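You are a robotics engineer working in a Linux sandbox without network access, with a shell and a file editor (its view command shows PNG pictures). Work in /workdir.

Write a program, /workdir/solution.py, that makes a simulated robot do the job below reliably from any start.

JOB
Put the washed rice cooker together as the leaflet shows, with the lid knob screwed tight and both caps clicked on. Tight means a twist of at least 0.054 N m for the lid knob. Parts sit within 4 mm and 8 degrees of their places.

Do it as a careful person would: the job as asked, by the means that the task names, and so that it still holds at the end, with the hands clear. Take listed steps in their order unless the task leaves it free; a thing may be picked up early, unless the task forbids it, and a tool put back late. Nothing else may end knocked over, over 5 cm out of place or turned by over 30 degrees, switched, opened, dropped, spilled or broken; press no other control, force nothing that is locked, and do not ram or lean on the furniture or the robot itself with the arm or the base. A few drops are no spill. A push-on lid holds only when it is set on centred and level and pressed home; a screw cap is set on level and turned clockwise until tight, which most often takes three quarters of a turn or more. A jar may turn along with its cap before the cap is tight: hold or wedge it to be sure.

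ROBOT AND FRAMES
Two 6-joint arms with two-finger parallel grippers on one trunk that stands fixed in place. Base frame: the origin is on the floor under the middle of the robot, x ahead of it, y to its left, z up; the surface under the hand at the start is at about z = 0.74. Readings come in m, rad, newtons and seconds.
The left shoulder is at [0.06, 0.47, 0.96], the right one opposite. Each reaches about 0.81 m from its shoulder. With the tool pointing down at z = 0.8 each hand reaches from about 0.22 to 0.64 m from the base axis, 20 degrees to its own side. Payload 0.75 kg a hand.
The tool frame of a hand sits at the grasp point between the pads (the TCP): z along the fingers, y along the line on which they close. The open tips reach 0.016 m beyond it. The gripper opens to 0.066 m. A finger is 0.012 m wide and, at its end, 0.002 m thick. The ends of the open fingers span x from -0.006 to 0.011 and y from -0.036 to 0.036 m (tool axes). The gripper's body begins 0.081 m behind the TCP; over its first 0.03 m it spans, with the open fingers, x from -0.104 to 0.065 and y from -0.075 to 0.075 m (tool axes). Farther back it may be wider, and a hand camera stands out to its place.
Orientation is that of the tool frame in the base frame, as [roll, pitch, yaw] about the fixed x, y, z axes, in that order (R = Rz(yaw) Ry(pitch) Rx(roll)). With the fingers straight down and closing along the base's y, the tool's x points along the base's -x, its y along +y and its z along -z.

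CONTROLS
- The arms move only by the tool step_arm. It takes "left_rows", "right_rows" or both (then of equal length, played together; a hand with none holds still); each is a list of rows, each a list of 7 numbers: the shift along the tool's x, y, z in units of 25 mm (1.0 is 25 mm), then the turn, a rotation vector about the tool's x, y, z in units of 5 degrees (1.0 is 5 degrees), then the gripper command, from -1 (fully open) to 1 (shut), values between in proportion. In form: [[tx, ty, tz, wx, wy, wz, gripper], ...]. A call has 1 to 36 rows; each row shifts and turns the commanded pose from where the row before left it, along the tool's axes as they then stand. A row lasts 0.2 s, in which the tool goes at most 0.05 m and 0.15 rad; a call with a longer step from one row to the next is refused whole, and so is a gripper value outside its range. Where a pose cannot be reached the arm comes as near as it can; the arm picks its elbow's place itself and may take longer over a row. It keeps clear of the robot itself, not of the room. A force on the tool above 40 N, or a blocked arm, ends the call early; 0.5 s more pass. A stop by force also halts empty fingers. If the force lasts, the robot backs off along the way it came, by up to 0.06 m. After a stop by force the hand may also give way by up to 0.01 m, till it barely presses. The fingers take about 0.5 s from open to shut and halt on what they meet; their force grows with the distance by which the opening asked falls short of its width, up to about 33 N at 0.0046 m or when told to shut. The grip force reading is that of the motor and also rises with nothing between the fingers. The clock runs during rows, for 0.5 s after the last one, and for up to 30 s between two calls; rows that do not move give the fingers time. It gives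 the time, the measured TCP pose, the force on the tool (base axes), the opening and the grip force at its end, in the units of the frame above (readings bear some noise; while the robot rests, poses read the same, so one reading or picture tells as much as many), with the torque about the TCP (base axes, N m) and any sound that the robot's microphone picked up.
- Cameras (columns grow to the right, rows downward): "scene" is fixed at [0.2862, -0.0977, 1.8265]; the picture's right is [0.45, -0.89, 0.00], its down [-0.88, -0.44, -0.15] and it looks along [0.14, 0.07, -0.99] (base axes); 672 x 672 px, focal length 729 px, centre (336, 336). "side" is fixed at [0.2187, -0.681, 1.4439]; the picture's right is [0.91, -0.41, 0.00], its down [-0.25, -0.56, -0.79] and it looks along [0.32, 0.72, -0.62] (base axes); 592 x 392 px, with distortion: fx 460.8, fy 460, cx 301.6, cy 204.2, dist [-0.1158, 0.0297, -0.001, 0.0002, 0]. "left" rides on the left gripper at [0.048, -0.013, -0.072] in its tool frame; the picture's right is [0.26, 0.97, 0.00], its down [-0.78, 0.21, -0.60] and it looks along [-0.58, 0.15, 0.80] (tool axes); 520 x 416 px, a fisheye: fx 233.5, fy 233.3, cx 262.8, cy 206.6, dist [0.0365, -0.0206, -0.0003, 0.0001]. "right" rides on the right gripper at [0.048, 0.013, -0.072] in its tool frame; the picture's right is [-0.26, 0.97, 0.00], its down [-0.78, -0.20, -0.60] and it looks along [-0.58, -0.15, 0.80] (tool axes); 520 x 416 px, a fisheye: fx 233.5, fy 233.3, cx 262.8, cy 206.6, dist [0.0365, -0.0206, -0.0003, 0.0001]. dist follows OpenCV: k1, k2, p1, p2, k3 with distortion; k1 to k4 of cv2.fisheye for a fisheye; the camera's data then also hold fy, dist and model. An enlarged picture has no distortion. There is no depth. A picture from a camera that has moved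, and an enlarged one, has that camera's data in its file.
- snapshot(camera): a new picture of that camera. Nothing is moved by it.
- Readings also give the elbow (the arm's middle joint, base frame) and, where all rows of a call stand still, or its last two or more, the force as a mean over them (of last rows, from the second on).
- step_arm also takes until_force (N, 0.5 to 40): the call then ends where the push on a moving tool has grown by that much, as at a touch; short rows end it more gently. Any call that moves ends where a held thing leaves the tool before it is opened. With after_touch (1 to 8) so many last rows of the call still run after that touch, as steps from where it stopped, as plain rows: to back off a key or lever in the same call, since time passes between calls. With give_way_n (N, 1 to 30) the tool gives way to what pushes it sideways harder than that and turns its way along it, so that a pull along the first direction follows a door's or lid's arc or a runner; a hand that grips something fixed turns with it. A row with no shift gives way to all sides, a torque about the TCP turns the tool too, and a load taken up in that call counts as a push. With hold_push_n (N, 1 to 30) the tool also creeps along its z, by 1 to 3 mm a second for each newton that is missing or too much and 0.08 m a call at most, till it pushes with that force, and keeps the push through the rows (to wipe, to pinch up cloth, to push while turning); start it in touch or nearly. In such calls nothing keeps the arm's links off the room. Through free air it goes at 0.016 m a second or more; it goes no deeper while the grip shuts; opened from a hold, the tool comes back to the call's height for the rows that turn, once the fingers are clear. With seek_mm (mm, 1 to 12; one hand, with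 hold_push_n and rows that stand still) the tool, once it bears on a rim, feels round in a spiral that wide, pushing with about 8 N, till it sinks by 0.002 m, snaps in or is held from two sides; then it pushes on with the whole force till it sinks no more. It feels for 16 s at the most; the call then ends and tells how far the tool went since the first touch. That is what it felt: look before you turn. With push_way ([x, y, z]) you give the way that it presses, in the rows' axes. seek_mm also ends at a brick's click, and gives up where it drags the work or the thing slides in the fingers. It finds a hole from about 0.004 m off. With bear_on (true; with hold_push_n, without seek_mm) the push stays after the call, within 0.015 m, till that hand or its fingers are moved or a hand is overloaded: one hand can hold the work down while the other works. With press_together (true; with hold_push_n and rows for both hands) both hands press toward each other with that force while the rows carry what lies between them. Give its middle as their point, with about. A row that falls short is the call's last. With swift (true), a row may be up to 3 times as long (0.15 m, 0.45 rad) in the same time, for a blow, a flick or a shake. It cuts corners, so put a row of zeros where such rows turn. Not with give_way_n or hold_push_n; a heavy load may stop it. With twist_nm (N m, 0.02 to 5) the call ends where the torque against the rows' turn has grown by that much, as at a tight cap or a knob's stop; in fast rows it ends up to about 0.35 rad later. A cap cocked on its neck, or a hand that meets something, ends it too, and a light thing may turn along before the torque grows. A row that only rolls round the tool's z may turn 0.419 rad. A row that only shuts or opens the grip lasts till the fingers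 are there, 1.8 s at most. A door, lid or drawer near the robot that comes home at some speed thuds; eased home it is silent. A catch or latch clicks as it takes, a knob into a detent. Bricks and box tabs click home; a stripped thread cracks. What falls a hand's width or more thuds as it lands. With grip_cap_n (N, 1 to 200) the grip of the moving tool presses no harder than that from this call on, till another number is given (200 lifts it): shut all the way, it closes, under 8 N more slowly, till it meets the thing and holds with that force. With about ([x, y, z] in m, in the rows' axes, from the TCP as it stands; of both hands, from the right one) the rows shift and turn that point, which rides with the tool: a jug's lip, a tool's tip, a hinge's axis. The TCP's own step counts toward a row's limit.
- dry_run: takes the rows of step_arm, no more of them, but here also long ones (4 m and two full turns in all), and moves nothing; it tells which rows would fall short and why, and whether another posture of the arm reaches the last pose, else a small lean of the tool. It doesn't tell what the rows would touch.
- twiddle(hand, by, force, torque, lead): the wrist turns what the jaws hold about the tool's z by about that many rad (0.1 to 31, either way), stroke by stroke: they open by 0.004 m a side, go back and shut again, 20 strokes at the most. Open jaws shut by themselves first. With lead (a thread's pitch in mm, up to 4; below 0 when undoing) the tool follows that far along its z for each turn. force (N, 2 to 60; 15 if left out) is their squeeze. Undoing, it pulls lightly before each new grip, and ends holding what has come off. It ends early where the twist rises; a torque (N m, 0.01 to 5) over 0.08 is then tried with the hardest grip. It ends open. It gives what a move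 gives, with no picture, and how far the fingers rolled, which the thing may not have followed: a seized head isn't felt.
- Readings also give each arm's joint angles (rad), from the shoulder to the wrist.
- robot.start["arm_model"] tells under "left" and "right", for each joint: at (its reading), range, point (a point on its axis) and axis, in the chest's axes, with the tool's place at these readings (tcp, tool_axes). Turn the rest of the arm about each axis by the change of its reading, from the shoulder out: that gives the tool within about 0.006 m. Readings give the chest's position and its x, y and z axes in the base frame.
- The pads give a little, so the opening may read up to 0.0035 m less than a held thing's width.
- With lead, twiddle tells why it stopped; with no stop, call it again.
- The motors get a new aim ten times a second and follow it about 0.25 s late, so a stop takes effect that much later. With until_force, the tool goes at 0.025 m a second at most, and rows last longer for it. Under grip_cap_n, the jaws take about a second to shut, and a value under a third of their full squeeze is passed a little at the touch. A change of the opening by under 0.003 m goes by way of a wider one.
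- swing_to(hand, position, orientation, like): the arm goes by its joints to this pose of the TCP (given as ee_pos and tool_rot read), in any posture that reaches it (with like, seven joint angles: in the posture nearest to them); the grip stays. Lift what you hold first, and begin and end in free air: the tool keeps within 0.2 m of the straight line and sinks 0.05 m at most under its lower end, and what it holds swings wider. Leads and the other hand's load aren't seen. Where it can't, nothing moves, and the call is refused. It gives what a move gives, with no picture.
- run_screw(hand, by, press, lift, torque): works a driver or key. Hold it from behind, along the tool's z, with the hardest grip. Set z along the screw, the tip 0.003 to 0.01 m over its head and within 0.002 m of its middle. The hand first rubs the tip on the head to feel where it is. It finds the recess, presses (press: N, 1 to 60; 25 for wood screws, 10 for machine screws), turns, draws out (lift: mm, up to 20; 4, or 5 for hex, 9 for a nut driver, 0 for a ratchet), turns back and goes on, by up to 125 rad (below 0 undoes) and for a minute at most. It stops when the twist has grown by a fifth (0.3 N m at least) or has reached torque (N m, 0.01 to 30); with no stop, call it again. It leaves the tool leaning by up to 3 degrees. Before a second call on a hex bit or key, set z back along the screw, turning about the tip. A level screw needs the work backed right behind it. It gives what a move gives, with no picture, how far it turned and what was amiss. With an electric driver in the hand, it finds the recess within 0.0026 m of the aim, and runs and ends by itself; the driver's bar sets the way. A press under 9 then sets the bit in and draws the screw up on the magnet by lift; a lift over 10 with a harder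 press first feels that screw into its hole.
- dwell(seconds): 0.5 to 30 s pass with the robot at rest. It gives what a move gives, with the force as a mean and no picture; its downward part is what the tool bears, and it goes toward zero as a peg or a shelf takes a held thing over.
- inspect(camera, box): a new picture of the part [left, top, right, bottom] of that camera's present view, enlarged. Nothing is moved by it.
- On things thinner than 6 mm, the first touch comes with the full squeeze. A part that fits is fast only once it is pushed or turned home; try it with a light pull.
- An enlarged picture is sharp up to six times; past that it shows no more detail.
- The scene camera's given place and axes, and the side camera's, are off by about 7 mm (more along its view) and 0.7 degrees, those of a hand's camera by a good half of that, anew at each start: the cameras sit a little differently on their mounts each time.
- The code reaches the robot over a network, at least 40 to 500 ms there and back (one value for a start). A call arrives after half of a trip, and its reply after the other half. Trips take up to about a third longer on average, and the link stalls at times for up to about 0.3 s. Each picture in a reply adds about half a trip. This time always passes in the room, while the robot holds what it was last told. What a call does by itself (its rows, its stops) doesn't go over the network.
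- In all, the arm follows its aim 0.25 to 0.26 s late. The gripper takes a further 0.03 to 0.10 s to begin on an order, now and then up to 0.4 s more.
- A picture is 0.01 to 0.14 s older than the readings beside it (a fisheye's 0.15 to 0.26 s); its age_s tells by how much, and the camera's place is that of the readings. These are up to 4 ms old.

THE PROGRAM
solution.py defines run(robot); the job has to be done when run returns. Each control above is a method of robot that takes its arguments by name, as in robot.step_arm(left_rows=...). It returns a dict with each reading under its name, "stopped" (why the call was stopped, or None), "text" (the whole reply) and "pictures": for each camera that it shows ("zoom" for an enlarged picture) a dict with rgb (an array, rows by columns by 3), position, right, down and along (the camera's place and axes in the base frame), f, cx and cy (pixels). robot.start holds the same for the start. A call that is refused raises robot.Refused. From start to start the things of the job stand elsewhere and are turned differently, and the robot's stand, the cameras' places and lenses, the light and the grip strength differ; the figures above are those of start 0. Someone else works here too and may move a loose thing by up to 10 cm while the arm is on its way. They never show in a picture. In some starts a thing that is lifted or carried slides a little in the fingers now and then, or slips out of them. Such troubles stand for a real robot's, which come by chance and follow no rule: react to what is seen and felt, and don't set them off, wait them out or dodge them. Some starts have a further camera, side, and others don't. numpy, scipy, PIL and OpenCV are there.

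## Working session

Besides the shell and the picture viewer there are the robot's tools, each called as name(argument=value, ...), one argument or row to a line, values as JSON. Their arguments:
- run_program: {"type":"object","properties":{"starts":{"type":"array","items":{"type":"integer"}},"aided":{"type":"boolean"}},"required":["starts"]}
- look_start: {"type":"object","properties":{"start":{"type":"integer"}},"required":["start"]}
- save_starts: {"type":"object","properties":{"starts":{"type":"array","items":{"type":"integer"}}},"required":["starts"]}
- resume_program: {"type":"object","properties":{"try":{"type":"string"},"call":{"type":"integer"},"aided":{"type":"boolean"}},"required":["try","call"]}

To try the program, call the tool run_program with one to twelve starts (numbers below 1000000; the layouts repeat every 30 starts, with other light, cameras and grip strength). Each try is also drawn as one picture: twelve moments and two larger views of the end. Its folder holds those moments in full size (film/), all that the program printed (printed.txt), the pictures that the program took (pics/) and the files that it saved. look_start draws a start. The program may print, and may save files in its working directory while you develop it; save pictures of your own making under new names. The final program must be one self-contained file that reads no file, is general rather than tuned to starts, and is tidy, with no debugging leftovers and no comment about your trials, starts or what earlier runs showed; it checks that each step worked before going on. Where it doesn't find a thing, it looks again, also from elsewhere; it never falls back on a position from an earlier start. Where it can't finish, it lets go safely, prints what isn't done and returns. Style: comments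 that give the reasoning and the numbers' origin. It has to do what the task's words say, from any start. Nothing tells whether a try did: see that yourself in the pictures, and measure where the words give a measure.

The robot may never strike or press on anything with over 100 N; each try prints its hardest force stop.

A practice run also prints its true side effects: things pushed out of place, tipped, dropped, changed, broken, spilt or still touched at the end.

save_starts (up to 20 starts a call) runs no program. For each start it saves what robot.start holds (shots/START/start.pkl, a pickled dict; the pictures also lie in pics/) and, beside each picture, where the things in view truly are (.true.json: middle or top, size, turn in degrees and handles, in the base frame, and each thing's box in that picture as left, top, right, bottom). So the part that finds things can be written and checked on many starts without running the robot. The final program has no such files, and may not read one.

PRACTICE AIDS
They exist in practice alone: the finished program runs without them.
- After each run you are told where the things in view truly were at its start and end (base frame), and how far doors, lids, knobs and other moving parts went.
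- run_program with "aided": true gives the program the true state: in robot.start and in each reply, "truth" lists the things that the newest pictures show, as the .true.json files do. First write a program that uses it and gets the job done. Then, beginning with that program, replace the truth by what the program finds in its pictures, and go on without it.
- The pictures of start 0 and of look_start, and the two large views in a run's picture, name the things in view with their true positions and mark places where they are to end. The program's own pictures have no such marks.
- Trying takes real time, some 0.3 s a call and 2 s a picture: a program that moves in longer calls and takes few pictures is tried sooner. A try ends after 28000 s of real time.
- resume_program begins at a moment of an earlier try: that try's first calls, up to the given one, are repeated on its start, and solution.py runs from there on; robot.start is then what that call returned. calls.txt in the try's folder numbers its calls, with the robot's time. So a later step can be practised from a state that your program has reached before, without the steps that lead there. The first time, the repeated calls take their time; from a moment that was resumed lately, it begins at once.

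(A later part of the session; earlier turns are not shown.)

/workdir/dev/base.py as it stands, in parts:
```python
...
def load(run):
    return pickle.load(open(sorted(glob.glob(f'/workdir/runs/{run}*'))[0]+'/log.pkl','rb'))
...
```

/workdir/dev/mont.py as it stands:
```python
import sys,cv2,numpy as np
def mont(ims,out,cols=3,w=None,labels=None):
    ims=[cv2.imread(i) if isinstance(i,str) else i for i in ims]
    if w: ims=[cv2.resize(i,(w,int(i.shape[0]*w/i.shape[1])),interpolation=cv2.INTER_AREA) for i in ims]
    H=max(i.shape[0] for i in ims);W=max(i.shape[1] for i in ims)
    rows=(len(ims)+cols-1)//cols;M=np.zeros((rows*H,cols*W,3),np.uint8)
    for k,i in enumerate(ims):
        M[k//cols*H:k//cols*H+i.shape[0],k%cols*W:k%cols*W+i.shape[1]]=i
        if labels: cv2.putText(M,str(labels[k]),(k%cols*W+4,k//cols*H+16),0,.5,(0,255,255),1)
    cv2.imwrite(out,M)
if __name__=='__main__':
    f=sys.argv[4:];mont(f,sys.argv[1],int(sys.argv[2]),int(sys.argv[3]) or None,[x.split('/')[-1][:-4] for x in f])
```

```bash
cd /workdir; cat src/10_math.py src/20_shape.py src/30_view.py
```

```text
import itertools

import cv2
import numpy as np
from scipy.spatial import ConvexHull
from scipy.spatial.transform import Rotation

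MM = 1e-3
DEG = np.pi / 180
X, Y, Z = np.eye(3)


# ---------------------------------------------------------------- poses

def turn(vector):
    return cv2.Rodrigues(np.asarray(vector, float))[0]


def turn_vector(matrix):
    return Rotation.from_matrix(matrix[:3, :3]).as_rotvec()


def frame(rotation=np.eye(3), place=(0, 0, 0)):
    pose = np.eye(4)
    pose[:3, :3], pose[:3, 3] = rotation, place
    return pose


def shift(vector):
    return frame(place=vector)


def spin(vector):
    return frame(turn(vector))


def inverse(pose):
    return frame(pose[:3, :3].T, -pose[:3, :3].T @ pose[:3, 3])


def carry(pose, points):
    return np.asarray(points, float) @ pose[:3, :3].T + pose[:3, 3]


def nudged(pose, step):
    """The pose shifted by step[:3] and turned about its own origin by step[3:], in the outer axes."""
    return frame(turn(step[3:]) @ pose[:3, :3], pose[:3, 3] + step[:3])


def gap(a, b):
    """The step that takes pose a to pose b (see nudged)."""
    return np.r_[b[:3, 3] - a[:3, 3], turn_vector(b[:3, :3] @ a[:3, :3].T)]


def norm(vectors):
    return np.linalg.norm(vectors, axis=-1)


def unit(vectors):
    return vectors / (norm(vectors)[..., None] + 1e-12)


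def dot(a, b):
    return (a * b).sum(-1)


def heading(vector):
    return np.arctan2(vector[1], vector[0])


def wrap(angle, period=2 * np.pi):
    return (angle + period / 2) % period - period / 2


def tilt(pose):
    return np.arccos(np.clip(pose[2, 2], -1, 1))


# ---------------------------------------------------------------- shapes

def cuboid(x0, x1, y0, y1, z0, z1):
    return [[(x0, y0, z), (x1, y0, z), (x1, y1, z), (x0, y1, z)] for z in (z0, z1)]


class Shape:
    """A rigid thing as the edges that a picture shows of it and the solids that hide them.

    Sizes are given in mm. An edge sample is a row of: point, tangent, the normals of the two faces
    that meet there, and the radius to which the edge is rounded.
    """

    def __init__(self):
        self.edges, self.blocks, self.cones = np.zeros((0, 13)), [], []

    def add_edge(self, points, tangent, face_a, face_b, radius):
        columns = [np.broadcast_to(c, points.shape) for c in (points, tangent, face_a, face_b)]
        self.edges = np.vstack([self.edges, np.column_stack(columns + [np.full(len(points), radius)])])

    def convex(self, ends, radius, spacing, sign):
        """Adds the edges of the solid between two like polygons and gives its planes."""
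        a, b = np.array(ends, float) * MM
        n = len(a)
        faces = [a, b] + [np.array([a[i], a[(i + 1) % n], b[(i + 1) % n], b[i]]) for i in range(n)]
        normals = [unit(np.cross(f[1] - f[0], f[2] - f[0]) * 1e6) for f in faces]
        normals = [m * np.sign(m @ (f[0] - np.vstack([a, b]).mean(0))) for m, f in zip(normals, faces)]
        for i in range(n if spacing else 0):
            j = (i + 1) % n
            for p, q, f, g in ((a[i], a[j], 0, i + 2), (b[i], b[j], 1, i + 2), (a[j], b[j], i + 2, j + 2)):
                count = max(1, int(norm(q - p) / MM / spacing + 0.37))
                share = 0.08 + 0.84 * (np.arange(count) + 0.5) / count
                self.add_edge(p + share[:, None] * (q - p), unit(q - p), sign * normals[f], sign * normals[g],
                              radius * MM)
        return np.array([[*m, m @ f[0]] for m, f in zip(normals, faces)])

    def block(self, ends, radius=0.0, hollow=None, spacing=1.5):
        outer = self.convex(ends, radius, spacing, 1)
        inner = None
        if hollow is not None:
            inner = self.convex(hollow, 0, spacing, -1)
            # The hollow's mouth lies in a face of the block, which is one of the faces at its edges.
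            for plane in outer:
                for columns in (slice(6, 9), slice(9, 12)):
                    at_mouth = abs(self.edges[:, :3] @ plane[:3] - plane[3]) < 1e-6
                    self.edges[at_mouth & (self.edges[:, columns] @ plane[:3] < -0.999), columns] = plane[:3]
            inner[:, 3] += 0.05 * MM
        self.blocks.append((outer, inner))
        return self

    def hull(self, points):
        """A solid that only hides things."""
        self.blocks.append((ConvexHull(np.array(points, float) * MM).equations * [1, 1, 1, -1], None))
        return self

    def lathe(self, profile, at=(0, 0), count=48):
        """A turned solid about z. The profile (r, z, rounding) runs outward below and inward on top.

        A corner without a rounding shows no usable edge.
        """
        corners = np.array([p[:2] for p in profile], float) * MM
        along = unit(np.diff(corners, axis=0) * 1e3)
        outward = np.column_stack([along[:, 1], -along[:, 0]])
        angle = np.arange(count) * 2 * np.pi / count
        radial = np.column_stack([np.cos(angle), np.sin(angle), 0 * angle])
        middle = np.array([*at, 0]) * MM
        for i in range(1, len(profile) - 1):
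            if len(profile[i]) == 3:
                faces = [radial * r + Z * z for r, z in outward[i - 1:i + 1]]
                self.add_edge(middle + radial * corners[i, 0] + Z * corners[i, 1], np.cross(Z, radial), *faces,
                              profile[i][2] * MM)
        self.cones += [(middle, *p, *q) for p, q in zip(corners, corners[1:])]
        return self

    def hides(self, eye, points):
        ray = points - eye
        end = 1 - 0.3 * MM / norm(ray)
        hidden = np.zeros(len(points), bool)

        def span(planes):
            rate = ray @ planes[:, :3].T + 1e-12
            meet = (planes[:, 3] - planes[:, :3] @ eye) / rate
            return (np.where(rate < 0, meet, 0).max(1).clip(0),
                    np.minimum(np.where(rate > 0, meet, 1).min(1), end))

        for outer, inner in self.blocks:
            enter, leave = span(outer)
            hit = enter < leave
            if inner is not None:
                free_from, free_to = span(inner)
                hit &= (free_from > enter) | (free_to < leave)
            hidden |= hit
        for middle, r0, z0, r1, z1 in self.cones:
            start = eye - middle
            if abs(z1 - z0) < 1e-6:
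                t = (z0 - start[2]) / (ray[:, 2] + 1e-12)
                r = norm(start[:2] + t[:, None] * ray[:, :2])
                hidden |= (t > 0) & (t < end) & ((r - r0) * (r - r1) < 0)
                continue
            slope = (r1 - r0) / (z1 - z0)
            r_start, r_rate = r0 + slope * (start[2] - z0), slope * ray[:, 2]
            a = dot(ray[:, :2], ray[:, :2]) - r_rate ** 2 + 1e-15
            b = ray[:, :2] @ start[:2] - r_start * r_rate
            square = b * b - a * (start[:2] @ start[:2] - r_start ** 2)
            for root in (-1, 1):
                t = (-b + root * np.sqrt(abs(square))) / a
                z = start[2] + t * ray[:, 2]
                hidden |= (square > 0) & (t > 0) & (t < end) & ((z - z0) * (z - z1) < 0)
        return hidden

    def outline(self, eye):
        """Edge points and tangents as seen from the eye, a point just outside of each, and whether
        the edge faces the eye at all and is a border of the silhouette."""
        point, tangent, a, b, radius = np.split(self.edges, [3, 6, 9, 12], axis=1)
        sight = unit(point - eye)
        shows_a, shows_b = dot(a, sight) < 0, dot(b, sight) < 0
        middle = unit(a + b)
        # On a rounded edge the silhouette lies where the sight line grazes the rounding.
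        graze = unit(np.cross(tangent, sight))
        graze *= np.sign(dot(graze, middle))[:, None]
        border = shows_a != shows_b
        seen = point + radius * (np.where(border[:, None], graze, middle) - middle / dot(middle, a)[:, None])
        rows = [(seen, tangent, point + 0.15 * MM * middle, shows_a | shows_b, border)]
        for centre, r0, z0, r1, z1 in self.cones:
            if z1 - z0 > max(2 * abs(r1 - r0), 4 * MM) and min(r0, r1) > 0:
                start = eye - centre
                cosine = (r0 + (r1 - r0) / (z1 - z0) * (start[2] - z0)) / (norm(start[:2]) + 1e-9)
                share = np.linspace(0.2, 0.8, int(np.clip((z1 - z0) / (2 * MM) + 0.37, 3, 10)))[:, None]
                for side in (-1, 1):
                    angle = heading(start) + side * np.arccos(np.clip(cosine, -1, 1))
                    radial = np.array([np.cos(angle), np.sin(angle), 0])
                    low, high = centre + r0 * radial + z0 * Z, centre + r1 * radial + z1 * Z
                    line = low + share * (high - low)
                    there = np.full(len(line), abs(cosine) < 0.95)
                    rows.append((line, 0 * line + unit(high - low), line + 0.15 * MM * radial, there, there))
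        return [np.concatenate(column) for column in zip(*rows)]


# ---------------------------------------------------------------- pictures

class Lens:
    """A camera's projection and its pose in the world."""

    def __init__(self, picture):
        self.size = np.array(picture['rgb'].shape[1::-1])
        self.focal = np.array([picture['f'], picture.get('fy', picture['f'])])
        self.centre = np.array([picture['cx'], picture['cy']]) - PIXEL_ORIGIN
        self.fisheye = picture.get('model') == 'fisheye'
        self.dist = np.array(picture.get('dist', np.zeros(5)), float)
        axes = np.column_stack([picture['right'], picture['down'], picture['along']])
        self.pose = frame(Rotation.from_matrix(axes).as_matrix(), picture['position'])

    @property
    def eye(self):
        return self.pose[:3, 3]

    def pixels(self, points):
        local = (points - self.eye) @ self.pose[:3, :3]
        k = self.dist
        if self.fisheye:
            off_axis = norm(local[..., :2]) + 1e-12
            angle = np.arctan2(off_axis, local[..., 2])
            flat = local[..., :2] * (angle * np.polyval([*k[3::-1], 1], angle ** 2) / off_axis)[..., None]
        else:
            flat = local[..., :2] / np.maximum(local[..., 2:], 1e-4)
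            flat = flat * np.polyval([k[1], k[0], 1], np.minimum(dot(flat, flat), 1.5))[..., None]
        return flat * self.focal + self.centre

    def rays(self, pixels):
        """Sight lines through pixels of a picture without distortion."""
        flat = (np.asarray(pixels, float) - self.centre) / self.focal
        return np.concatenate([flat, np.ones_like(flat[..., :1])], -1) @ self.pose[:3, :3].T

    def on_level(self, pixels, height):
        ray = self.rays(pixels)
        return self.eye + ray * ((height - self.eye[2]) / ray[..., 2:])

    def shows(self, pixels, margin=3):
        inside = ((pixels > margin) & (pixels < self.size - 1 - margin)).all(-1)
        if self.fisheye:
            inside &= norm(pixels - self.centre) < 1.08 * self.focal[0]  # the picture's round border
        return inside


def sample(image, pixels):
    flat = np.ascontiguousarray(pixels.reshape(len(pixels), -1, 2), np.float32)
    values = cv2.remap(image, flat, None, cv2.INTER_LINEAR, borderMode=cv2.BORDER_REPLICATE)
    return values.reshape(pixels.shape[:-1] + image.shape[2:])


class View(Lens):
    """A picture prepared for finding edges. `screens` lists (shape, pose) of what may stand in the way."""

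    def __init__(self, picture):
        super().__init__(picture)
        self.rgb = np.ascontiguousarray(picture['rgb'])
        self.screens = []
        # In the logarithm an edge in shadow is as strong as in the light; the offset keeps the grain down.
        self.tone = np.log(cv2.GaussianBlur(self.rgb.astype(np.float32), (0, 0), 0.8) + 14)
        self.blurred = {}

    def slopes(self, blur):
        """Gradients along columns and rows, of the brightness and of two colour differences."""
        if blur not in self.blurred:
            mix = np.array([[0.33, 0.34, 0.33], [1.0, -1.0, 0], [0.4, 0.4, -0.8]], np.float32)
            image = cv2.GaussianBlur(self.tone @ mix.T, (0, 0), blur)
            scale = np.hypot(blur, 1.2) * 2.5 / 8  # a sharp step of 1 then gives a slope of about 1
            self.blurred[blur] = [cv2.Sobel(image, -1, 1 - i, i, scale=scale) for i in (0, 1)]
        return self.blurred[blur]

    def strength(self, pixels, normals, blur):
        """How clearly an edge with these normals shows at these pixels, from 0 to nearly 1."""
        by_x, by_y = (sample(s, pixels) for s in self.slopes(blur))
        normals = normals.reshape(len(normals), *[1] * (pixels.ndim - 2), 2).astype(np.float32)
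        across = norm(by_x * normals[..., :1] + by_y * normals[..., 1:])
        along = norm(by_y * normals[..., :1] - by_x * normals[..., 1:])
        step = np.maximum(across - along, 0)
        return step / (step + EDGE_STEP)

    def edges(self, shape, pose, spacing=3.0):
        """The visible edge samples of a shape: their index, world points, pixels and normals in the picture."""
        eye = carry(inverse(pose), self.eye)
        point, tangent, outside, facing, _ = shape.outline(eye)
        world = carry(pose, point)
        pixels = self.pixels(world)
        index = np.flatnonzero(facing & self.shows(pixels))
        index = index[~shape.hides(eye, outside[index])]
        for other, place in self.screens:
            if other is not shape and len(index):
                back = inverse(place)
                index = index[~other.hides(carry(back, self.eye), carry(back @ pose, outside[index]))]
        along = unit(self.pixels(world[index] + 1e-4 * tangent[index] @ pose[:3, :3].T) - pixels[index])
        # Samples that crowd in the picture tell nothing new.
        cell = np.column_stack([pixels[index] // spacing, abs(along[:, 0]) > 0.7])
        first = np.sort(np.unique(cell, axis=0, return_index=True)[1])
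        index, along = index[first], along[first]
        return index, world[index], pixels[index], along[:, ::-1] * [1, -1]

    def match(self, pixels, normals, reach):
        """For each sample: the offset along its normal to the likeliest edge within reach, and its strength."""
        blur = 0.7 if reach < 7 else 1.5 if reach < 16 else 3.0
        offsets = np.linspace(-reach, reach, 25)
        lines = pixels[:, None] + offsets[:, None] * normals[:, None]
        aside = normals[:, None, ::-1] * [1, -1] * (1 + blur)
        profile = sum(self.strength(lines + k * aside, normals, blur) for k in (-1, 0, 1)) / 3
        left, here, right = profile[:, :-2], profile[:, 1:-1], profile[:, 2:]
        worth = here * ((here >= left) & (here > right)) * np.exp(-1.5 * (offsets[1:-1] / reach) ** 2)
        best = np.arange(len(pixels)), worth.argmax(1)
        between = (right - left)[best] / (2 * (2 * here - left - right)[best] + 1e-9)
        return offsets[1:-1][best[1]] + np.clip(between, -0.5, 0.5) * reach / 12, here[best] * (worth[best] > 0)

    def rates(self, world, normals, origin):
        """Pixels along each normal per step (see nudged) of a pose with this origin."""
        here = self.pixels(world)
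        by_shift = np.column_stack([dot(self.pixels(world + 1e-5 * axis) - here, normals) for axis in (X, Y, Z)]) / 1e-5
        return np.hstack([by_shift, np.cross(world - origin, by_shift)])

    def scale(self, point):
        """Pixels per metre at that point."""
        return self.focal[0] / norm(point - self.eye)


class Fit:
    """A pose found in pictures: how well the edges agree (0 to 1) and what they tell of it (an inverse covariance)."""

    def __init__(self, pose, score, info, count):
        self.pose, self.score, self.info, self.count = pose, score, info, count


def refine(views, shape, pose, spread, reaches=(12, 8, 5, 3, 3), anchor=None):
    """Moves a shape onto the edges in the views. `spread` is the doubt (3 shifts, 3 turns) about the anchor pose."""
    anchor = pose if anchor is None else anchor
    prior = np.diag(np.asarray(spread, float) ** -2)
    info, weight = np.zeros((6, 6)), np.zeros(0)
    for reach in reaches:
        rows = []
        for view in views:
            _, world, pixels, normals = view.edges(shape, pose)
            if len(world):
                rows.append((view.rates(world, normals, pose[:3, 3]), *view.match(pixels, normals, reach)))
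        if not rows:
            return Fit(pose, 0.0, info, 0)
        rates, offsets, strength = (np.concatenate(column) for column in zip(*rows))
        step, pull = np.zeros(6), prior @ gap(pose, anchor)
        for width in (1.0, 0.6, 0.4, 0.3, 0.3):
            weight = strength / (1 + ((offsets - rates @ step) / max(width * reach, 1.2)) ** 2) ** 2
            # Neighbouring samples share their error, so all of them count as some 40 with a pixel of noise.
            trust = weight * min(1, 80 / len(weight)) / max(1, reach / 5) ** 2
            info = rates.T @ (rates * trust[:, None])
            step = np.linalg.solve(info + prior, rates.T @ (offsets * trust) + pull)
        pose = nudged(pose, step)
    return Fit(pose, weight.mean(), info, len(weight))


def slides(view, shape, pose, radius, count=3, level=False):
    """The best few poses among shifts of up to `radius` across the view (or along the level, as on a table)."""
    _, world, pixels, normals = view.edges(shape, pose, spacing=6)
    if len(world) < 6:
        return []
    keep = np.unique(np.linspace(0, len(world) - 1, 160).astype(int))
    middle = world.mean(0)
    span = max(radius * view.scale(middle), 4)
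    pitch = max(span / 24, 2.0)
    ticks = np.arange(-int(span / pitch), int(span / pitch) + 1) * pitch
    moves = np.stack(np.meshgrid(ticks, ticks), -1)
    blur = 1.5 if pitch < 3 else 3.0 if pitch < 6 else 5.0
    worth = view.strength(pixels[keep, None, None] + moves, normals[keep], blur).mean(0)
    peaks = np.argwhere(worth >= cv2.dilate(worth, np.ones((3, 3))))
    peaks = peaks[np.argsort(-worth[tuple(peaks.T)])[:count]]
    basis = np.array([X, Y]) if level else np.linalg.svd((middle - view.eye)[None])[2][1:]
    rate = (view.pixels(middle + 1e-4 * basis) - view.pixels(middle)) / 1e-4
    return [(worth[tuple(p)], shift(moves[tuple(p)] @ np.linalg.inv(rate) @ basis) @ pose) for p in peaks]


def locate(views, shape, guesses, spread, radius, count=3, level=False):
    """The best fit of a shape near any of the guessed poses. The search runs in the first view."""
    starts = [s for guess in guesses for s in slides(views[0], shape, guess, radius, count, level)]
    starts = [pose for _, pose in sorted(starts, key=lambda s: -s[0])[:count]] or guesses[:1]
    fits = [refine(views, shape, start, spread, (14, 9, 6, 4)) for start in starts]
    best = max(fits, key=lambda f: f.score)
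    return refine(views, shape, best.pose, spread, (5, 3, 3), anchor=starts[fits.index(best)])
```

```bash
cd /workdir; cat dev/kin.py dev/base.py dev/models.py dev/ba.py; cat dev/world.json; cat dev/cooker.json
```

```text
import numpy as np, pickle
from scipy.spatial.transform import Rotation as Rot
def Rx(a): c,s=np.cos(a),np.sin(a); return np.array([[1,0,0],[0,c,-s],[0,s,c]])
def Ry(a): c,s=np.cos(a),np.sin(a); return np.array([[c,0,s],[0,1,0],[-s,0,c]])
def Rz(a): c,s=np.cos(a),np.sin(a); return np.array([[c,-s,0],[s,c,0],[0,0,1]])
def TT(R=np.eye(3),p=(0,0,0)):
    T=np.eye(4);T[:3,:3]=R;T[:3,3]=p;return T
def inv(T): return TT(T[:3,:3].T,-T[:3,:3].T@T[:3,3])
def rv(R): return Rot.from_matrix(R).as_rotvec()
def ex(v): return Rot.from_rotvec(v).as_matrix()
SG={'left':-1,'right':1}
SH={'left':np.array([.06,.47,.96]),'right':np.array([.06,-.47,.96])}
L1=np.hypot(.3,.06);A1=np.arctan2(.06,.3);L2=.3;L3=.1997
LO=np.array([-3.054,-1.815,.035,-3.054,-1.83,-3.054]);HI=np.array([3.054,1.22,3.1,3.054,2.199,3.054])
def fk(h,q):
    s=SG[h];R=Rz(s*q[0])@Ry(q[1]);p=SH[h]+R@[.06,0,.3];R=R@Ry(q[2]);p=p+R@[0,0,L2]
    R=R@Rz(s*q[3])@Ry(q[4])@Rz(s*q[5]);return TT(R,p+R@[0,0,L3])
def ik(h,T):
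    s=SG[h];w=T[:3,3]-L3*T[:3,2]-SH[h];d=np.linalg.norm(w)
    if d>L1+L2: return None
    yaw=np.arctan2(w[1],w[0]);a=np.arctan2(np.hypot(w[0],w[1]),w[2])
    b=np.arccos((L1*L1+d*d-L2*L2)/(2*L1*d));e=np.arccos((d*d-L1*L1-L2*L2)/(2*L1*L2))
    q1=a-b-A1;q2=e+A1
    M=(Rz(yaw)@Ry(q1+q2)).T@T[:3,:3]
    q=np.array([s*yaw,q1,q2,s*np.arctan2(M[1,2],M[0,2]),np.arccos(np.clip(M[2,2],-1,1)),s*np.arctan2(M[2,1],-M[2,0])])
    return q if (q>LO).all() and (q<HI).all() else None
def pose(r,h): return TT(Rot.from_euler('xyz',r[h+'_tool_rot']).as_matrix(),r[h+'_ee_pos'])
def joints(r,h): return np.array(r[h+'_joint angles'])[[0,1,3,4,5,6]]
DOWN=np.diag([-1.,1,-1])
def tool(p,yaw=0,lean=0,side=0):
    "yaw deg: camera looks along this heading; lean deg: fingers point toward the heading"
    return TT(Rz(np.radians(yaw))@Rx(np.radians(side))@Ry(-np.radians(lean))@DOWN,p)
class Bot:
    def __init__(s,robot):
        s.r=robot;s.last=robot.start;s.g={'left':-1,'right':-1};s.log=[];s.n=0
    def pose(s,h): return pose(s.last,h)
    def rows(s,A,B,g,step=.04,turn=.12):
        w=rv(A[:3,:3].T@B[:3,:3]);d=B[:3,3]-A[:3,3]
        n=int(max(1,np.ceil(np.linalg.norm(d)/step),np.ceil(np.linalg.norm(w)/turn)))
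        return [[*((A[:3,:3]@ex(w*i/n)).T@d/n/.025),*(w/n/np.radians(5)),g] for i in range(n)]
    def step(s,h,rows,**k):
        for i in range(0,len(rows),36):
            s.n+=1;s.last=s.r.step_arm(**{h+'_rows':[[float(x) for x in r] for r in rows[i:i+36]]},**k)
            s.log.append(('step',h,rows[i:i+36],k,s.last))
            if s.last['stopped']: print('STOP',s.last['stopped']);break
        return s.last
    def move(s,h,T,fix=1,step=.04,**k):
        if ik(h,T) is None: print('unreachable',h,T[:3,3]);return False
        for i in range(1+fix):
            s.step(h,s.rows(s.pose(h),T,s.g[h],step)+[[0]*6+[s.g[h]]]*2,**k)
        return True
    def grip(s,h,g,**k):
        s.g[h]=g;s.step(h,[[0]*6+[g]]*3,**k)
    def snap(s,c,box=None,tag=''):
        s.n+=1
        r=s.r.snapshot(camera=c) if box is None else s.r.inspect(camera=c,box=[int(b) for b in box])
        p=dict(list(r['pictures'].values())[0]);s.log.append(('pic',c,box,p,s.last,r.get('truth'),tag,s.n));return p
    def save(s): pickle.dump((s.r.start,s.log),open('log.pkl','wb'))
def project(p,P):
    X=(np.asarray(P,float)-p['position'])@np.array([p['right'],p['down'],p['along']]).T
    if p.get('model')=='fisheye':
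        r=np.hypot(X[...,0],X[...,1]);t=np.arctan2(r,X[...,2]);k=p['dist']
        td=t*(1+k[0]*t**2+k[1]*t**4+k[2]*t**6+k[3]*t**8);x=X[...,0]*td/r;y=X[...,1]*td/r
    else:
        x=X[...,0]/X[...,2];y=X[...,1]/X[...,2]
        if 'dist' in p:
            k=p['dist'];r2=x*x+y*y;f=1+k[0]*r2+k[1]*r2*r2
            x,y=x*f+2*k[2]*x*y+k[3]*(r2+2*x*x),y*f+k[2]*(r2+2*y*y)+2*k[3]*x*y
    return np.stack([p['f']*x+p['cx'],p.get('fy',p['f'])*y+p['cy']],-1)
CAM={'left':np.array([.048,-.013,-.072]),'right':np.array([.048,.013,-.072])}
def campic(b,c):
    p=dict(b.r.start['pictures'][c])
    if c in SG:
        D=b.pose(c)@inv(pose(b.r.start,c))
        p['position']=D[:3,:3]@p['position']+D[:3,3]
        for k in ('right','down','along'): p[k]=D[:3,:3]@p[k]
    return p
def zoom(b,c,P,rad,tag=''):
    p=campic(b,c);uv=project(p,P);d=np.linalg.norm(np.array(P)-p['position']);h=p['f']*rad/d
    H,W=p['rgb'].shape[:2]
    box=[max(0,uv[0]-h),max(0,uv[1]-h),min(W,uv[0]+h),min(H,uv[1]+h)]
    try: return b.snap(c,box,tag)
    except Exception as e: print('zoomfail',tag,box,e)
import glob,pickle,sys,json,time
PIXEL_ORIGIN=0.5; EDGE_STEP=0.12
for f in ('10_math','20_shape','30_view'): exec(open(f'/workdir/src/{f}.py').read())
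from mont import mont
np.set_printoptions(precision=2,suppress=True,linewidth=170)
def load(run):
    return pickle.load(open(sorted(glob.glob(f'/workdir/runs/{run}*'))[0]+'/log.pkl','rb'))
def draw(v,items,up=1,gain=1.0):
    im=cv2.resize(np.clip(v.rgb[:,:,::-1]*float(gain),0,255).astype(np.uint8),None,fx=up,fy=up,interpolation=cv2.INTER_CUBIC)
    for k,(s,T) in enumerate(items):
        for p in v.edges(s,T)[2]:
            cv2.circle(im,tuple(int(x) for x in ((p+.5)*up-.5)*16),16,[(0,255,255),(255,0,255),(0,255,0)][k%3],-1,cv2.LINE_AA,4)
    return im
def ortho(v,c,z,half,res=1e-4):
    n=int(2*half/res);r,u=np.mgrid[0:n,0:n]
    P=np.stack([c[0]+half-r*res,c[1]+half-u*res,np.full(u.shape,z)],-1)
    return sample(v.rgb,v.pixels(P))[:,:,::-1].copy()
def rpose(r,h): return frame(Rotation.from_euler('xyz',r[h+'_tool_rot']).as_matrix(),r[h+'_ee_pos'])
def plane(v,T,o,a,b,ra,rb,k=4,gain=2.,grid=10):
    A,B=np.meshgrid(np.arange(ra[0]*k,ra[1]*k)/k,np.arange(rb[0]*k,rb[1]*k)/k)
    P=carry(T,(np.array(o)+A[...,None]*a+B[...,None]*b)*MM)
    im=np.clip(sample(v.rgb,v.pixels(P))[:,:,::-1]*gain,0,255).astype(np.uint8).copy()
    for x in range(ra[0],ra[1],grid): im[::4,(x-ra[0])*k]=(0,255,255);cv2.putText(im,str(x),((x-ra[0])*k,10),0,.33,(0,0,255))
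    for x in range(rb[0],rb[1],grid): im[(x-rb[0])*k,::4]=(0,255,255);cv2.putText(im,str(x),(0,(x-rb[0])*k+4),0,.33,(0,0,255))
    return im
def fingers(w):
    s=Shape();w=w*500
    for sg in (-1,1):
        for pts in ([(-3.4,-.7,17),(8.3,-.7,17),(8.3,3,17),(-3.4,3,17),(-23,4.7,-40),(-24,27,-40),(20,29.5,-40),(22,4.7,-40)],
                    [(-17,3,-22),(19,3,-22),(19,21,-22),(31,5,-38),(31,29,-38),(32,6,-52),(32,30,-52),(-29,5,-52),(-29,30,-52),(-20,7,-85),(20,7,-85),(-20,30,-85),(20,30,-85)]):
            s.hull([(x,sg*(w+y),z) for x,y,z in pts])
    return s
def hview(e):
    v=View(e[3])
    if e[1] in('left','right'): v.screens=[(fingers(e[4][e[1]+'_width']),rpose(e[4],e[1]))]
    return v
from ba import *
from types import SimpleNamespace as NS
def cooker(p,s=None):
    p=NS(**p);s=s or Shape()
    s.lathe([(0,6),(p.R-6,6),(p.R,p.zb)],count=160);s.cones=[(c[0],c[1]*.99,c[2],c[3]*.99,c[2]+1e-3) for c in s.cones[:1]]
    s.lathe([(0,p.zb),(p.R,p.zb),(p.R,p.z1,0),(p.r2,105,0),(p.r3,105,0),(p.r4,p.z4,0),(p.r4,p.zf),(p.rp,p.zf,0),(0,p.zf)],count=160)
    s.block(box(-p.px,-70,-p.py,p.py,p.pz0,p.pz),2)
    s.block(box(-p.bx-p.bt,-p.bx+p.bt,-p.bw,p.bw,p.pz,p.bz),0.3,spacing=1)
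    s.block(box(-p.tx,p.tx,p.ty0,p.ty1,p.tz0,p.tz),0.4,hollow=box(-p.tx+p.tw,p.tx-p.tw,p.ty0+p.tw,p.ty1-p.tw,p.tf,p.tz))
    s.block(box(-p.sx,p.sx,-p.sy,-76,p.sz0,p.sz),.8)
    poly=[(-p.gw,p.sz),(p.gw,p.sz),(p.gw,p.gz-p.gc),(p.gw-p.gd,p.gz),(-p.gw+p.gd,p.gz),(-p.gw,p.gz-p.gc)]
    s.block([[(x,-p.gy+d,z) for x,z in poly] for d in (-p.gt,p.gt)],0.3,spacing=1)
    return s
def world(p):
    s=cooker(p);q=NS(**p)
    s.block(box(q.ox-165,q.ox+165,q.oy-310,q.oy+310,-10,0),1,spacing=6)
    s.lathe([(0,0),(61,0,2),(61,76),(66,76),(66,78,0),(58.5,78,0),(58.5,3),(0,3)],at=(q.potx,q.poty),count=80)
    s.lathe([(0,0),(55,0),(55,q.kz-3),(66,q.kz-3),(66,q.kz,0),(53.5,q.kz,0),(53.5,3),(0,3)],at=(q.kx,q.ky),count=80)
    return s
from base import *
def ba(make,par,groups,free,iters=(8,6,4,3,3),psig=3.,verbose=True):
    """groups: list of dict(views, pose, anchor, spread)"""
    par=dict(par);p0=dict(par)
    for reach in iters:
        cache={}
        def get(key):
            if key not in cache:
                a=() if key is None else (key,)
                cache[key]=make(par,*a),[make({**par,k:par[k]+0.004},*a) for k in free]
            return cache[key]
        n=len(free);N=n+6*len(groups);A=[];B=[];W=[]
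        for gi,g in enumerate(groups):
            for v in g['views']:
                S,Sp=get(getattr(v,'key',None))
                idx,w,px,nr=v.edges(S,g['pose'])
                if not len(idx): continue
                off,st=v.match(px,nr,reach);J=np.zeros((len(idx),N));J[:,n+6*gi:n+6*gi+6]=v.rates(w,nr,g['pose'][:3,3])
                eye=carry(inverse(g['pose']),v.eye);m=len(S.outline(eye)[0])
                for k,s in enumerate(Sp):
                    o=s.outline(eye)[0]
                    if len(o)==m: J[:,k]=np.clip(dot(v.pixels(carry(g['pose'],o[idx]))-px,nr)/0.004,-40,40)
                A.append(J);B.append(off);W.append(st)
        A=np.vstack(A);B=np.concatenate(B);W=np.concatenate(W)
        pr=np.r_[np.full(n,psig**-2),np.concatenate([np.array(g['spread'])**-2. for g in groups])]
        pull=pr*np.r_[[p0[k]-par[k] for k in free],np.concatenate([gap(g['pose'],g['anchor']) for g in groups])]
        x=np.zeros(N)
        for wd in (1,.6,.4,.3,.3):
            w=W/(1+((B-A@x)/max(wd*reach,1.))**2)**2*.3
            H=A.T@(A*w[:,None])+np.diag(pr);x=np.linalg.solve(H,A.T@(B*w)+pull)
        for k,d in zip(free,x): par[k]+=d
        for gi,g in enumerate(groups): g['pose']=nudged(g['pose'],x[n+6*gi:n+6*gi+6])
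    sd=np.sqrt(np.diag(np.linalg.inv(H)))
    if verbose: print('score',w.mean()/.3,' '.join(f'{k}={par[k]:.2f}({s:.2f})' for k,s in zip(free,sd)))
    return par
def box(x0,x1,y0,y1,z0,z1): return cuboid(x0,x1,y0,y1,z0,z1)
{"R": 80.2077264620929, "zb": 20, "z1": 99.16085128438979, "r2": 78.92433285324996, "r3": 63.02785570103116, "r4": 63.89822543658081, "z4": 102.12694630005461, "zf": 49.87691308739389, "rp": 59.68254925189589, "px": 110, "py": 30.27389859060377, "pz0": 17.730471811161294, "pz": 42.441648237958354, "bx": 96.35038055898467, "bt": 0.813686426456134, "bw": 7.091819194869162, "bz": 51.5878708035608, "tx": 24.0712260693232, "ty0": 84.80455506211915, "ty1": 116.97095708475064, "tz0": 46.50169889671498, "tz": 65.55354512110146, "tw": 2.9506349869330952, "tf": 50.11730562433022, "sx": 14.028097776538997, "sy": 94.93354606164375, "sz0": 40.89615860598468, "sz": 49.9266010255402, "gw": 7.877792397095626, "gz": 78.19271845609248, "gc": 4.059578827991142, "gd": 2.7422162169034965, "gy": 87.80740888774871, "gt": 1.7834237760459193, "ox": -65.09828441249184, "oy": -0.32132047262598573, "potx": 19.792394962469295, "poty": 224.93057057712676, "kx": -146.97775259627056, "ky": 224.25143265310064, "kz": 27.942186946261266}{"R": 80.26356727165187, "zb": 16, "z1": 98.87793094127954, "r2": 78.90164901280257, "r3": 66.7813994433436, "r4": 63.86640480248145, "z4": 101.73171307817962, "zf": 47.85420101707385, "rp": 59.62831637024846, "px": 110, "py": 30.248643477129693, "pz0": 17.088968532558024, "pz": 41.85967950195699, "bx": 96.31462622827199, "bt": 0.797773349638998, "bw": 6.9877610599511355, "bz": 51.05386618922274, "tx": 23.987250265998863, "ty0": 84.61986160029896, "ty1": 116.72226066494241, "tz0": 46.31466060480767, "tz": 65.42695368629792, "tw": 2.8257520802631033, "tf":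 49.558583257548015, "sx": 14.073361928803983, "sy": 94.97030606067285, "sz0": 40.38354460026024, "sz": 49.48183423436369, "gw": 7.900524317714556, "gz": 77.74302982775052, "gc": 4.056758312318807, "gd": 2.757497427928973, "gy": 87.82411362190311, "gt": 1.8046417818828677}
```

View /workdir/start0/pics/000_scene.png

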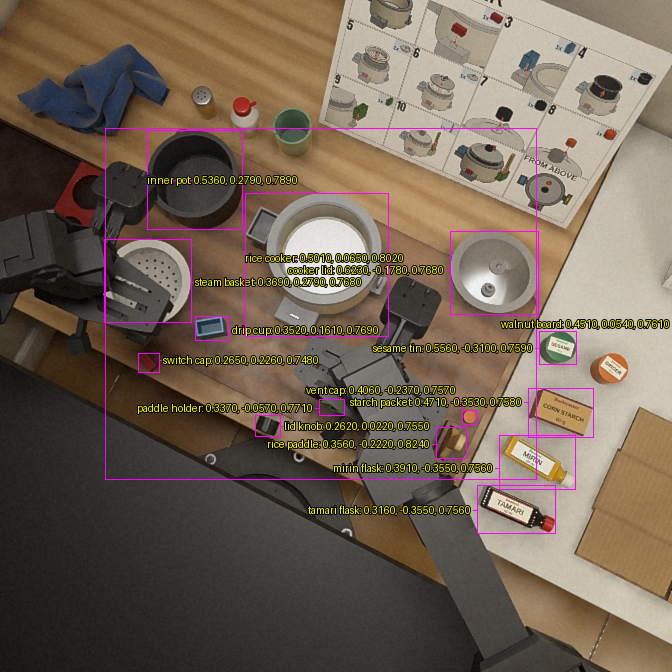

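View /workdir/start0/pics/000_side.png

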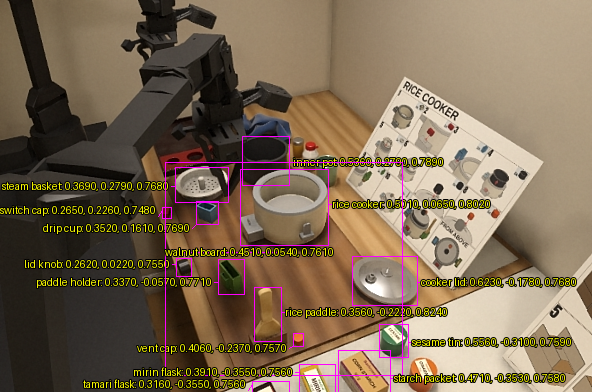

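```bash
cd /workdir; cat solution.py; cat dev/show.py dev/mont.py; python3 -c "
import json
d=json.load(open('shots/1/pics/000_scene.true.json'))
print(json.dumps(d)[:3500])
"; ls shots/1/pics; tail -20 runs/007_start1/printed.txt
```

```text
import sys;sys.path.insert(0,'/workdir/dev')
from kin import *
def run(robot):
    b=Bot(robot)
    b.move('right',tool([.25,-.3,1.1],45),0)
    b.move('left',tool([.45,.1,1.08],-30,40),0)
    b.move('right',tool([.45,-.25,1.08],10,40),0)
    for h in SG:
        for g in (-1,-.3,.3,1):
            b.grip(h,g);b.grip(h,g);b.snap(h,tag='fing');b.snap(h,[150,90,380,320],tag='fing');print(b.last[h+'_width'],b.last[h+'_grasp_force'])
        b.grip(h,-1)
    # right hand looks at the left
    b.move('right',tool([.35,-.2,1.12],80,50),0)
    for T in (tool([.42,.05,1.05],0),tool([.42,.05,1.05],-90),tool([.42,.05,1.05],-170),tool([.42,.05,1.1],-50,60),tool([.42,.05,1.1],0,80)):
        b.move('left',T,1)
        P=(b.pose('left')@[0,0,-.07,1])[:3]
        for c in ('right','side','scene'): zoom(b,c,P,.13,'body')
        zoom(b,'right',b.pose('left')[:3,3],.05,'tips')
    b.save()
import sys,pickle,cv2,glob
sys.path.insert(0,'/workdir/dev')
from mont import mont
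run=glob.glob(f'/workdir/runs/{sys.argv[1]}*')[0];tags=sys.argv[2].split(',');w=int(sys.argv[3]);cols=int(sys.argv[4])
st,log=pickle.load(open(run+'/log.pkl','rb'))
L=[e for e in log if e[0]=='pic' and e[6] in tags and e[2] is not None]
mont([e[3]['rgb'][:,:,::-1] for e in L],'/workdir/v/a.png',cols,w,[f'{e[7]} {e[1]} {e[6]}' for e in L])
import sys,cv2,numpy as np
def mont(ims,out,cols=3,w=None,labels=None):
    ims=[cv2.imread(i) if isinstance(i,str) else i for i in ims]
    if w: ims=[cv2.resize(i,(w,int(i.shape[0]*w/i.shape[1])),interpolation=cv2.INTER_AREA) for i in ims]
    H=max(i.shape[0] for i in ims);W=max(i.shape[1] for i in ims)
    rows=(len(ims)+cols-1)//cols;M=np.zeros((rows*H,cols*W,3),np.uint8)
    for k,i in enumerate(ims):
        M[k//cols*H:k//cols*H+i.shape[0],k%cols*W:k%cols*W+i.shape[1]]=i
        if labels: cv2.putText(M,str(labels[k]),(k%cols*W+4,k//cols*H+16),0,.5,(0,255,255),1)
    cv2.imwrite(out,M)
if __name__=='__main__':
    f=sys.argv[4:];mont(f,sys.argv[1],int(sys.argv[2]),int(sys.argv[3]) or None,[x.split('/')[-1][:-4] for x in f])
{"time_s": 0.0, "things": [{"name": "inner pot", "centre": [0.586, 0.279, 0.789], "size": [0.132, 0.132, 0.078], "yaw": -90.0, "tilt": 0, "foot_top_z": [0.75, 0.828], "box": [437, 434, 528, 522]}, {"name": "steam basket", "centre": [0.367, 0.26, 0.768], "size": [0.132, 0.132, 0.036], "yaw": 88.0, "tilt": 0, "foot_top_z": [0.75, 0.786], "box": [447, 305, 526, 382]}, {"name": "cooker lid", "centre": [0.619, -0.143, 0.769], "size": [0.134, 0.134, 0.038], "yaw": -80.0, "tilt": 0, "foot_top_z": [0.75, 0.788], "box": [179, 403, 260, 485]}, {"name": "drip cup", "centre": [0.35, 0.136, 0.769], "size": [0.024, 0.04, 0.038], "yaw": 101.0, "tilt": 0, "foot_top_z": [0.75, 0.788], "box": [407, 306, 424, 333]}, {"name": "paddle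 holder", "centre": [0.499, -0.248, 0.771], "size": [0.028, 0.056, 0.042], "yaw": 86.0, "tilt": 0, "foot_top_z": [0.75, 0.792], "box": [162, 341, 190, 379]}, {"name": "rice paddle", "centre": [0.406, -0.222, 0.824], "size": [0.009, 0.046, 0.145], "yaw": -90.0, "tilt": 1, "foot_top_z": [0.752, 0.897], "box": [181, 285, 208, 323]}, {"name": "lid knob", "centre": [0.324, -0.206, 0.756], "size": [0.032, 0.032, 0.022], "yaw": -74.0, "tilt": 24, "foot_top_z": [0.738, 0.775], "box": [214, 257, 233, 279]}, {"name": "vent cap", "centre": [0.506, -0.089, 0.757], "size": [0.019, 0.019, 0.014], "yaw": -121.0, "tilt": 0, "foot_top_z": [0.75, 0.764], "box": [261, 378, 273, 390]}, {"name": "switch cap", "centre": [0.33, 0.081, 0.754], "size": [0.026, 0.015, 0.015], "yaw": 55.0, "tilt": 37, "foot_top_z": [0.74, 0.769], "box": [376, 295, 394, 312]}, {"name": "tamari flask", "centre": [0.366, -0.355, 0.756], "size": [0.108, 0.033, 0.033], "yaw": -87.0, "tilt": 0, "foot_top_z": [0.74, 0.773], "box": [102, 261, 168, 289]}, {"name": "mirin flask", "centre": [0.441, -0.355, 0.756], "size": [0.108, 0.033, 0.033], "yaw": -94.0, "tilt": 0, "foot_top_z": [0.74, 0.773], "box": [91, 302, 158, 334]}, {"name": "walnut board", "centre": [0.501, 0.054, 0.761], "size": [0.62, 0.33, 0.042], "yaw": -90.0, "tilt": 0, "foot_top_z": [0.74, 0.782], "box": [149, 272, 544, 534]}, {"name": "rice cooker", "centre": [0.551, 0.065, 0.802], "size": [0.212, 0.19, 0.105], "yaw": -90.0, "tilt": 0, "foot_top_z": [0.75, 0.855], "box": [283, 366, 419, 489]}, {"name": "starch packet", "centre": [0.521, -0.353, 0.758], "size": [0.075, 0.045, 0.036], "yaw": -85.0, "tilt": 0, "foot_top_z": [0.74, 0.776], "box": [84, 344, 139, 378]}, {"name": "sesame tin", "centre": [0.606, -0.31, 0.759], "size": [0.045, 0.045, 0.038], "yaw":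 -82.0, "tilt": 0, "foot_top_z": [0.74, 0.778], "box": [106, 401, 140, 429]}]}
000_left.json
000_left.png
000_left.true.json
000_right.json
000_right.png
000_right.true.json
000_scene.json
000_scene.png
000_scene.true.json
000_side.json
000_side.png
000_side.true.json
0.066 0.1
0.043 0.0
0.023 0.0
0.0 25.5
0.066 0.0
0.043 0.0
0.023 0.2
0.0 25.8
unreachable left [0.42 0.05 1.05]
unreachable left [0.42 0.05 1.05]
unreachable left [0.42 0.05 1.05]
```

```bash
cd /workdir; cat > dev/truth.py <<'E'
import json,glob,numpy as np
NAMES={'inner pot':'pot','steam basket':'basket','cooker lid':'lid','drip cup':'cup','paddle holder':'holder','rice paddle':'paddle','lid knob':'knob','vent cap':'vent','switch cap':'switch','rice cooker':'cooker'}
def truth(n):
    d={}
    for f in glob.glob(f'/workdir/shots/{n}/pics/*.true.json'):
        for t in json.load(open(f))['things']: d[NAMES.get(t['name'],t['name'])]=t
    return d
if __name__=='__main__':
  for n in range(30):
    d=truth(n);c=np.array(d['cooker']['centre'][:2])-[-.015,.011]
    s=f"{n:2d} c({c[0]:.3f},{c[1]:.3f}) L{np.hypot(c[0]-.06,c[1]-.47):.2f} R{np.hypot(c[0]-.06,c[1]+.47):.2f}"
    for k in ('switch','cup','lid','knob','vent','holder'):
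        if k in d:
            t=d[k];p=(np.array(t['centre'][:2])-c)*1000;s+=f" {k[:2]}({p[0]:.0f},{p[1]:.0f}|{t['yaw']:.0f}"+(f"/{t['tilt']}" if t['tilt'] else '')+")"
    print(s)
E
python3 dev/truth.py
```

```text
 0 c(0.516,0.054) L0.62 R0.69 sw(-251,172|-109/90) cu(-164,107|36) li(107,-232|93/11) kn(-254,-32|96/90) ve(-110,-291|-154) ho(-179,-111|12)
 1 c(0.566,0.054) L0.66 R0.73 sw(-236,27|55/37) cu(-216,82|101) li(53,-197|-80) kn(-242,-260|-74/24) ve(-60,-143|-121) ho(-67,-302|86)
 2 c(0.566,0.054) L0.66 R0.73 sw(-210,26|114) cu(-153,-67|-124) li(-24,-217|-35) kn(-242,-212|102/26) ve(-152,-243|-32) ho(-174,-117|-93)
 3 c(0.516,0.104) L0.58 R0.73 sw(-7,-184|-120) cu(-200,114|30) li(110,-236|-76/10) kn(-227,25|174) ve(-202,-76|35) ho(-200,-185|144)
 4 c(0.516,0.004) L0.65 R0.66 sw(-58,-153|161) cu(-203,-49|96) li(67,-189|-91) kn(-164,-205|173) ve(-162,-7|-92) ho(-224,4|-106)
 5 c(0.516,0.004) L0.65 R0.66 sw(-137,4|-88) cu(-176,-148|-106) li(95,-217|69) kn(-244,-155|53/23) ve(-248,-265|-167) ho(-98,-142|81)
 6 c(0.516,0.104) L0.58 R0.73 sw(-141,-217|72) cu(-164,43|101) li(-10,-239|16) kn(-156,-97|96) ve(-173,109|143) ho(-218,-212|116)
 7 c(0.566,0.054) L0.66 R0.73 sw(-207,-5|-51) cu(-229,90|-97) li(53,-226|134) kn(-239,-136|173/30) ve(-242,-293|110) ho(-82,-156|-167)
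 8 c(0.616,0.004) L0.73 R0.73 sw(-71,-140|-95) cu(-200,-71|-52) li(55,-212|-159) kn(-249,72|141) ve(-158,27|0) ho(-123,-200|-172)
 9 c(0.566,0.054) L0.66 R0.73 sw(-104,-257|79) cu(-228,-5|-48) li(96,-215|89) kn(-185,76|33) ve(-256,118|177) ho(-45,-345|63/90)
10 c(0.516,0.004) L0.65 R0.66 sw(-227,62|165) cu(-173,118|-66) li(33,-234|-123) kn(-216,-198|27) ve(-219,-13|-50) ho(-122,-202|65)
11 c(0.566,0.054) L0.66 R0.73 sw(-247,4|126) cu(-147,-86|-7) li(-27,-225|26) kn(-205,-235|59) ve(-260,-162|150) ho(-197,-335|93/51)
12 c(0.516,0.004) L0.65 R0.66 sw(-174,130|-166) cu(-228,72|-74) li(-3,-227|-171) kn(-243,16|-42/23) ve(-208,-107|102) ho(-198,-182|-102)
13 c(0.566,0.054) L0.66 R0.73 sw(-167,-242|-30) cu(-252,161|10) li(103,-201|-77/12) kn(-252,-194|-6) ve(-247,-35|54) ho(-214,-123|82)
14 c(0.566,0.054) L0.66 R0.73 sw(-244,-151|-61) cu(-158,22|-89) li(87,-200|81) kn(-238,-8|31/32) ve(-74,-226|-65) ho(-182,-158|50)
15 c(0.566,0.054) L0.66 R0.73 sw(-163,102|-155) cu(-180,-114|88) li(74,-205|-84) kn(-253,52|162) ve(-127,-207|2) ho(-248,-242|-7)
16 c(0.566,0.054) L0.66 R0.73 sw(-238,49|133/31) cu(-10,-125|-90) li(20,-230|-90) kn(-200,-137|96) ve(-243,-227|57) ho(-171,-75|114)
17 c(0.516,0.004) L0.65 R0.66 sw(-220,9|-4) cu(-158,123|74) li(89,-194|-175) kn(-92,-149|-96) ve(-250,-70|104) ho(-189,-153|-95)
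18 c(0.516,0.104) L0.58 R0.73 sw(-248,65|-114/90) cu(-152,-69|-165) li(69,-181|92) kn(-239,-201|134/30) ve(-243,111|91) ho(-78,-289|18)
19 c(0.616,0.054) L0.69 R0.76 sw(-175,-129|64) cu(-163,112|-168) li(20,-230|-90) kn(-253,-166|-158) ve(-154,45|-2) ho(-85,-202|159)
20 c(0.566,0.054) L0.66 R0.73 sw(-205,-57|104) cu(-218,60|-76) li(-16,-222|-157) kn(-228,-293|-44) ve(-169,46|78) ho(-217,-212|26)
21 c(0.616,0.104) L0.67 R0.80 sw(-226,-152|-114) cu(-175,59|42) li(10,-179|-4) kn(-198,126|-174) ve(-99,-129|84) ho(-219,-249|179)
22 c(0.516,0.004) L0.65 R0.66 sw(-225,-85|-60) cu(-106,-162|55) li(62,-224|-69) kn(-208,-159|38) ve(-240,-229|121) ho(-231,-305|-20)
23 c(0.516,0.054) L0.62 R0.69 sw(-74,-246|60) cu(-140,107|-2) li(88,-216|65) kn(-222,-223|-173) ve(-178,40|16) ho(-165,-25|164)
24 c(0.566,0.054) L0.66 R0.73 sw(-134,-42|-97) cu(-166,30|147) li(111,-207|9/10) kn(-249,-186|28) ve(-253,118|139) ho(-253,-262|-175)
25 c(0.566,0.054) L0.66 R0.73 sw(-226,-6|-89) cu(-242,-145|-88/23) li(8,-195|-171) kn(-240,-243|-169/29) ve(-106,-295|32) ho(-150,-128|79)
26 c(0.566,0.054) L0.66 R0.73 sw(-171,-236|74) cu(-166,-55|124) li(44,-204|80) kn(-244,41|-73/22) ve(-240,-81|156/38) ho(-231,-206|-34)
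27 c(0.566,0.054) L0.66 R0.73 sw(-69,-161|-39) cu(-123,-136|-161) li(38,-202|-81) kn(-253,-54|66) ve(-245,-101|114) ho(-202,-172|111)
28 c(0.566,0.054) L0.66 R0.73 sw(-215,-293|163) cu(-249,-142|-74/16) li(-13,-244|176) kn(-145,14|-153) ve(-81,-131|88) ho(-160,-209|-64)
29 c(0.516,0.004) L0.65 R0.66 sw(-166,40|30) cu(-156,118|153) li(56,-220|129) kn(-120,-237|-157) ve(-68,-248|47) ho(-82,-328|100/22)
```

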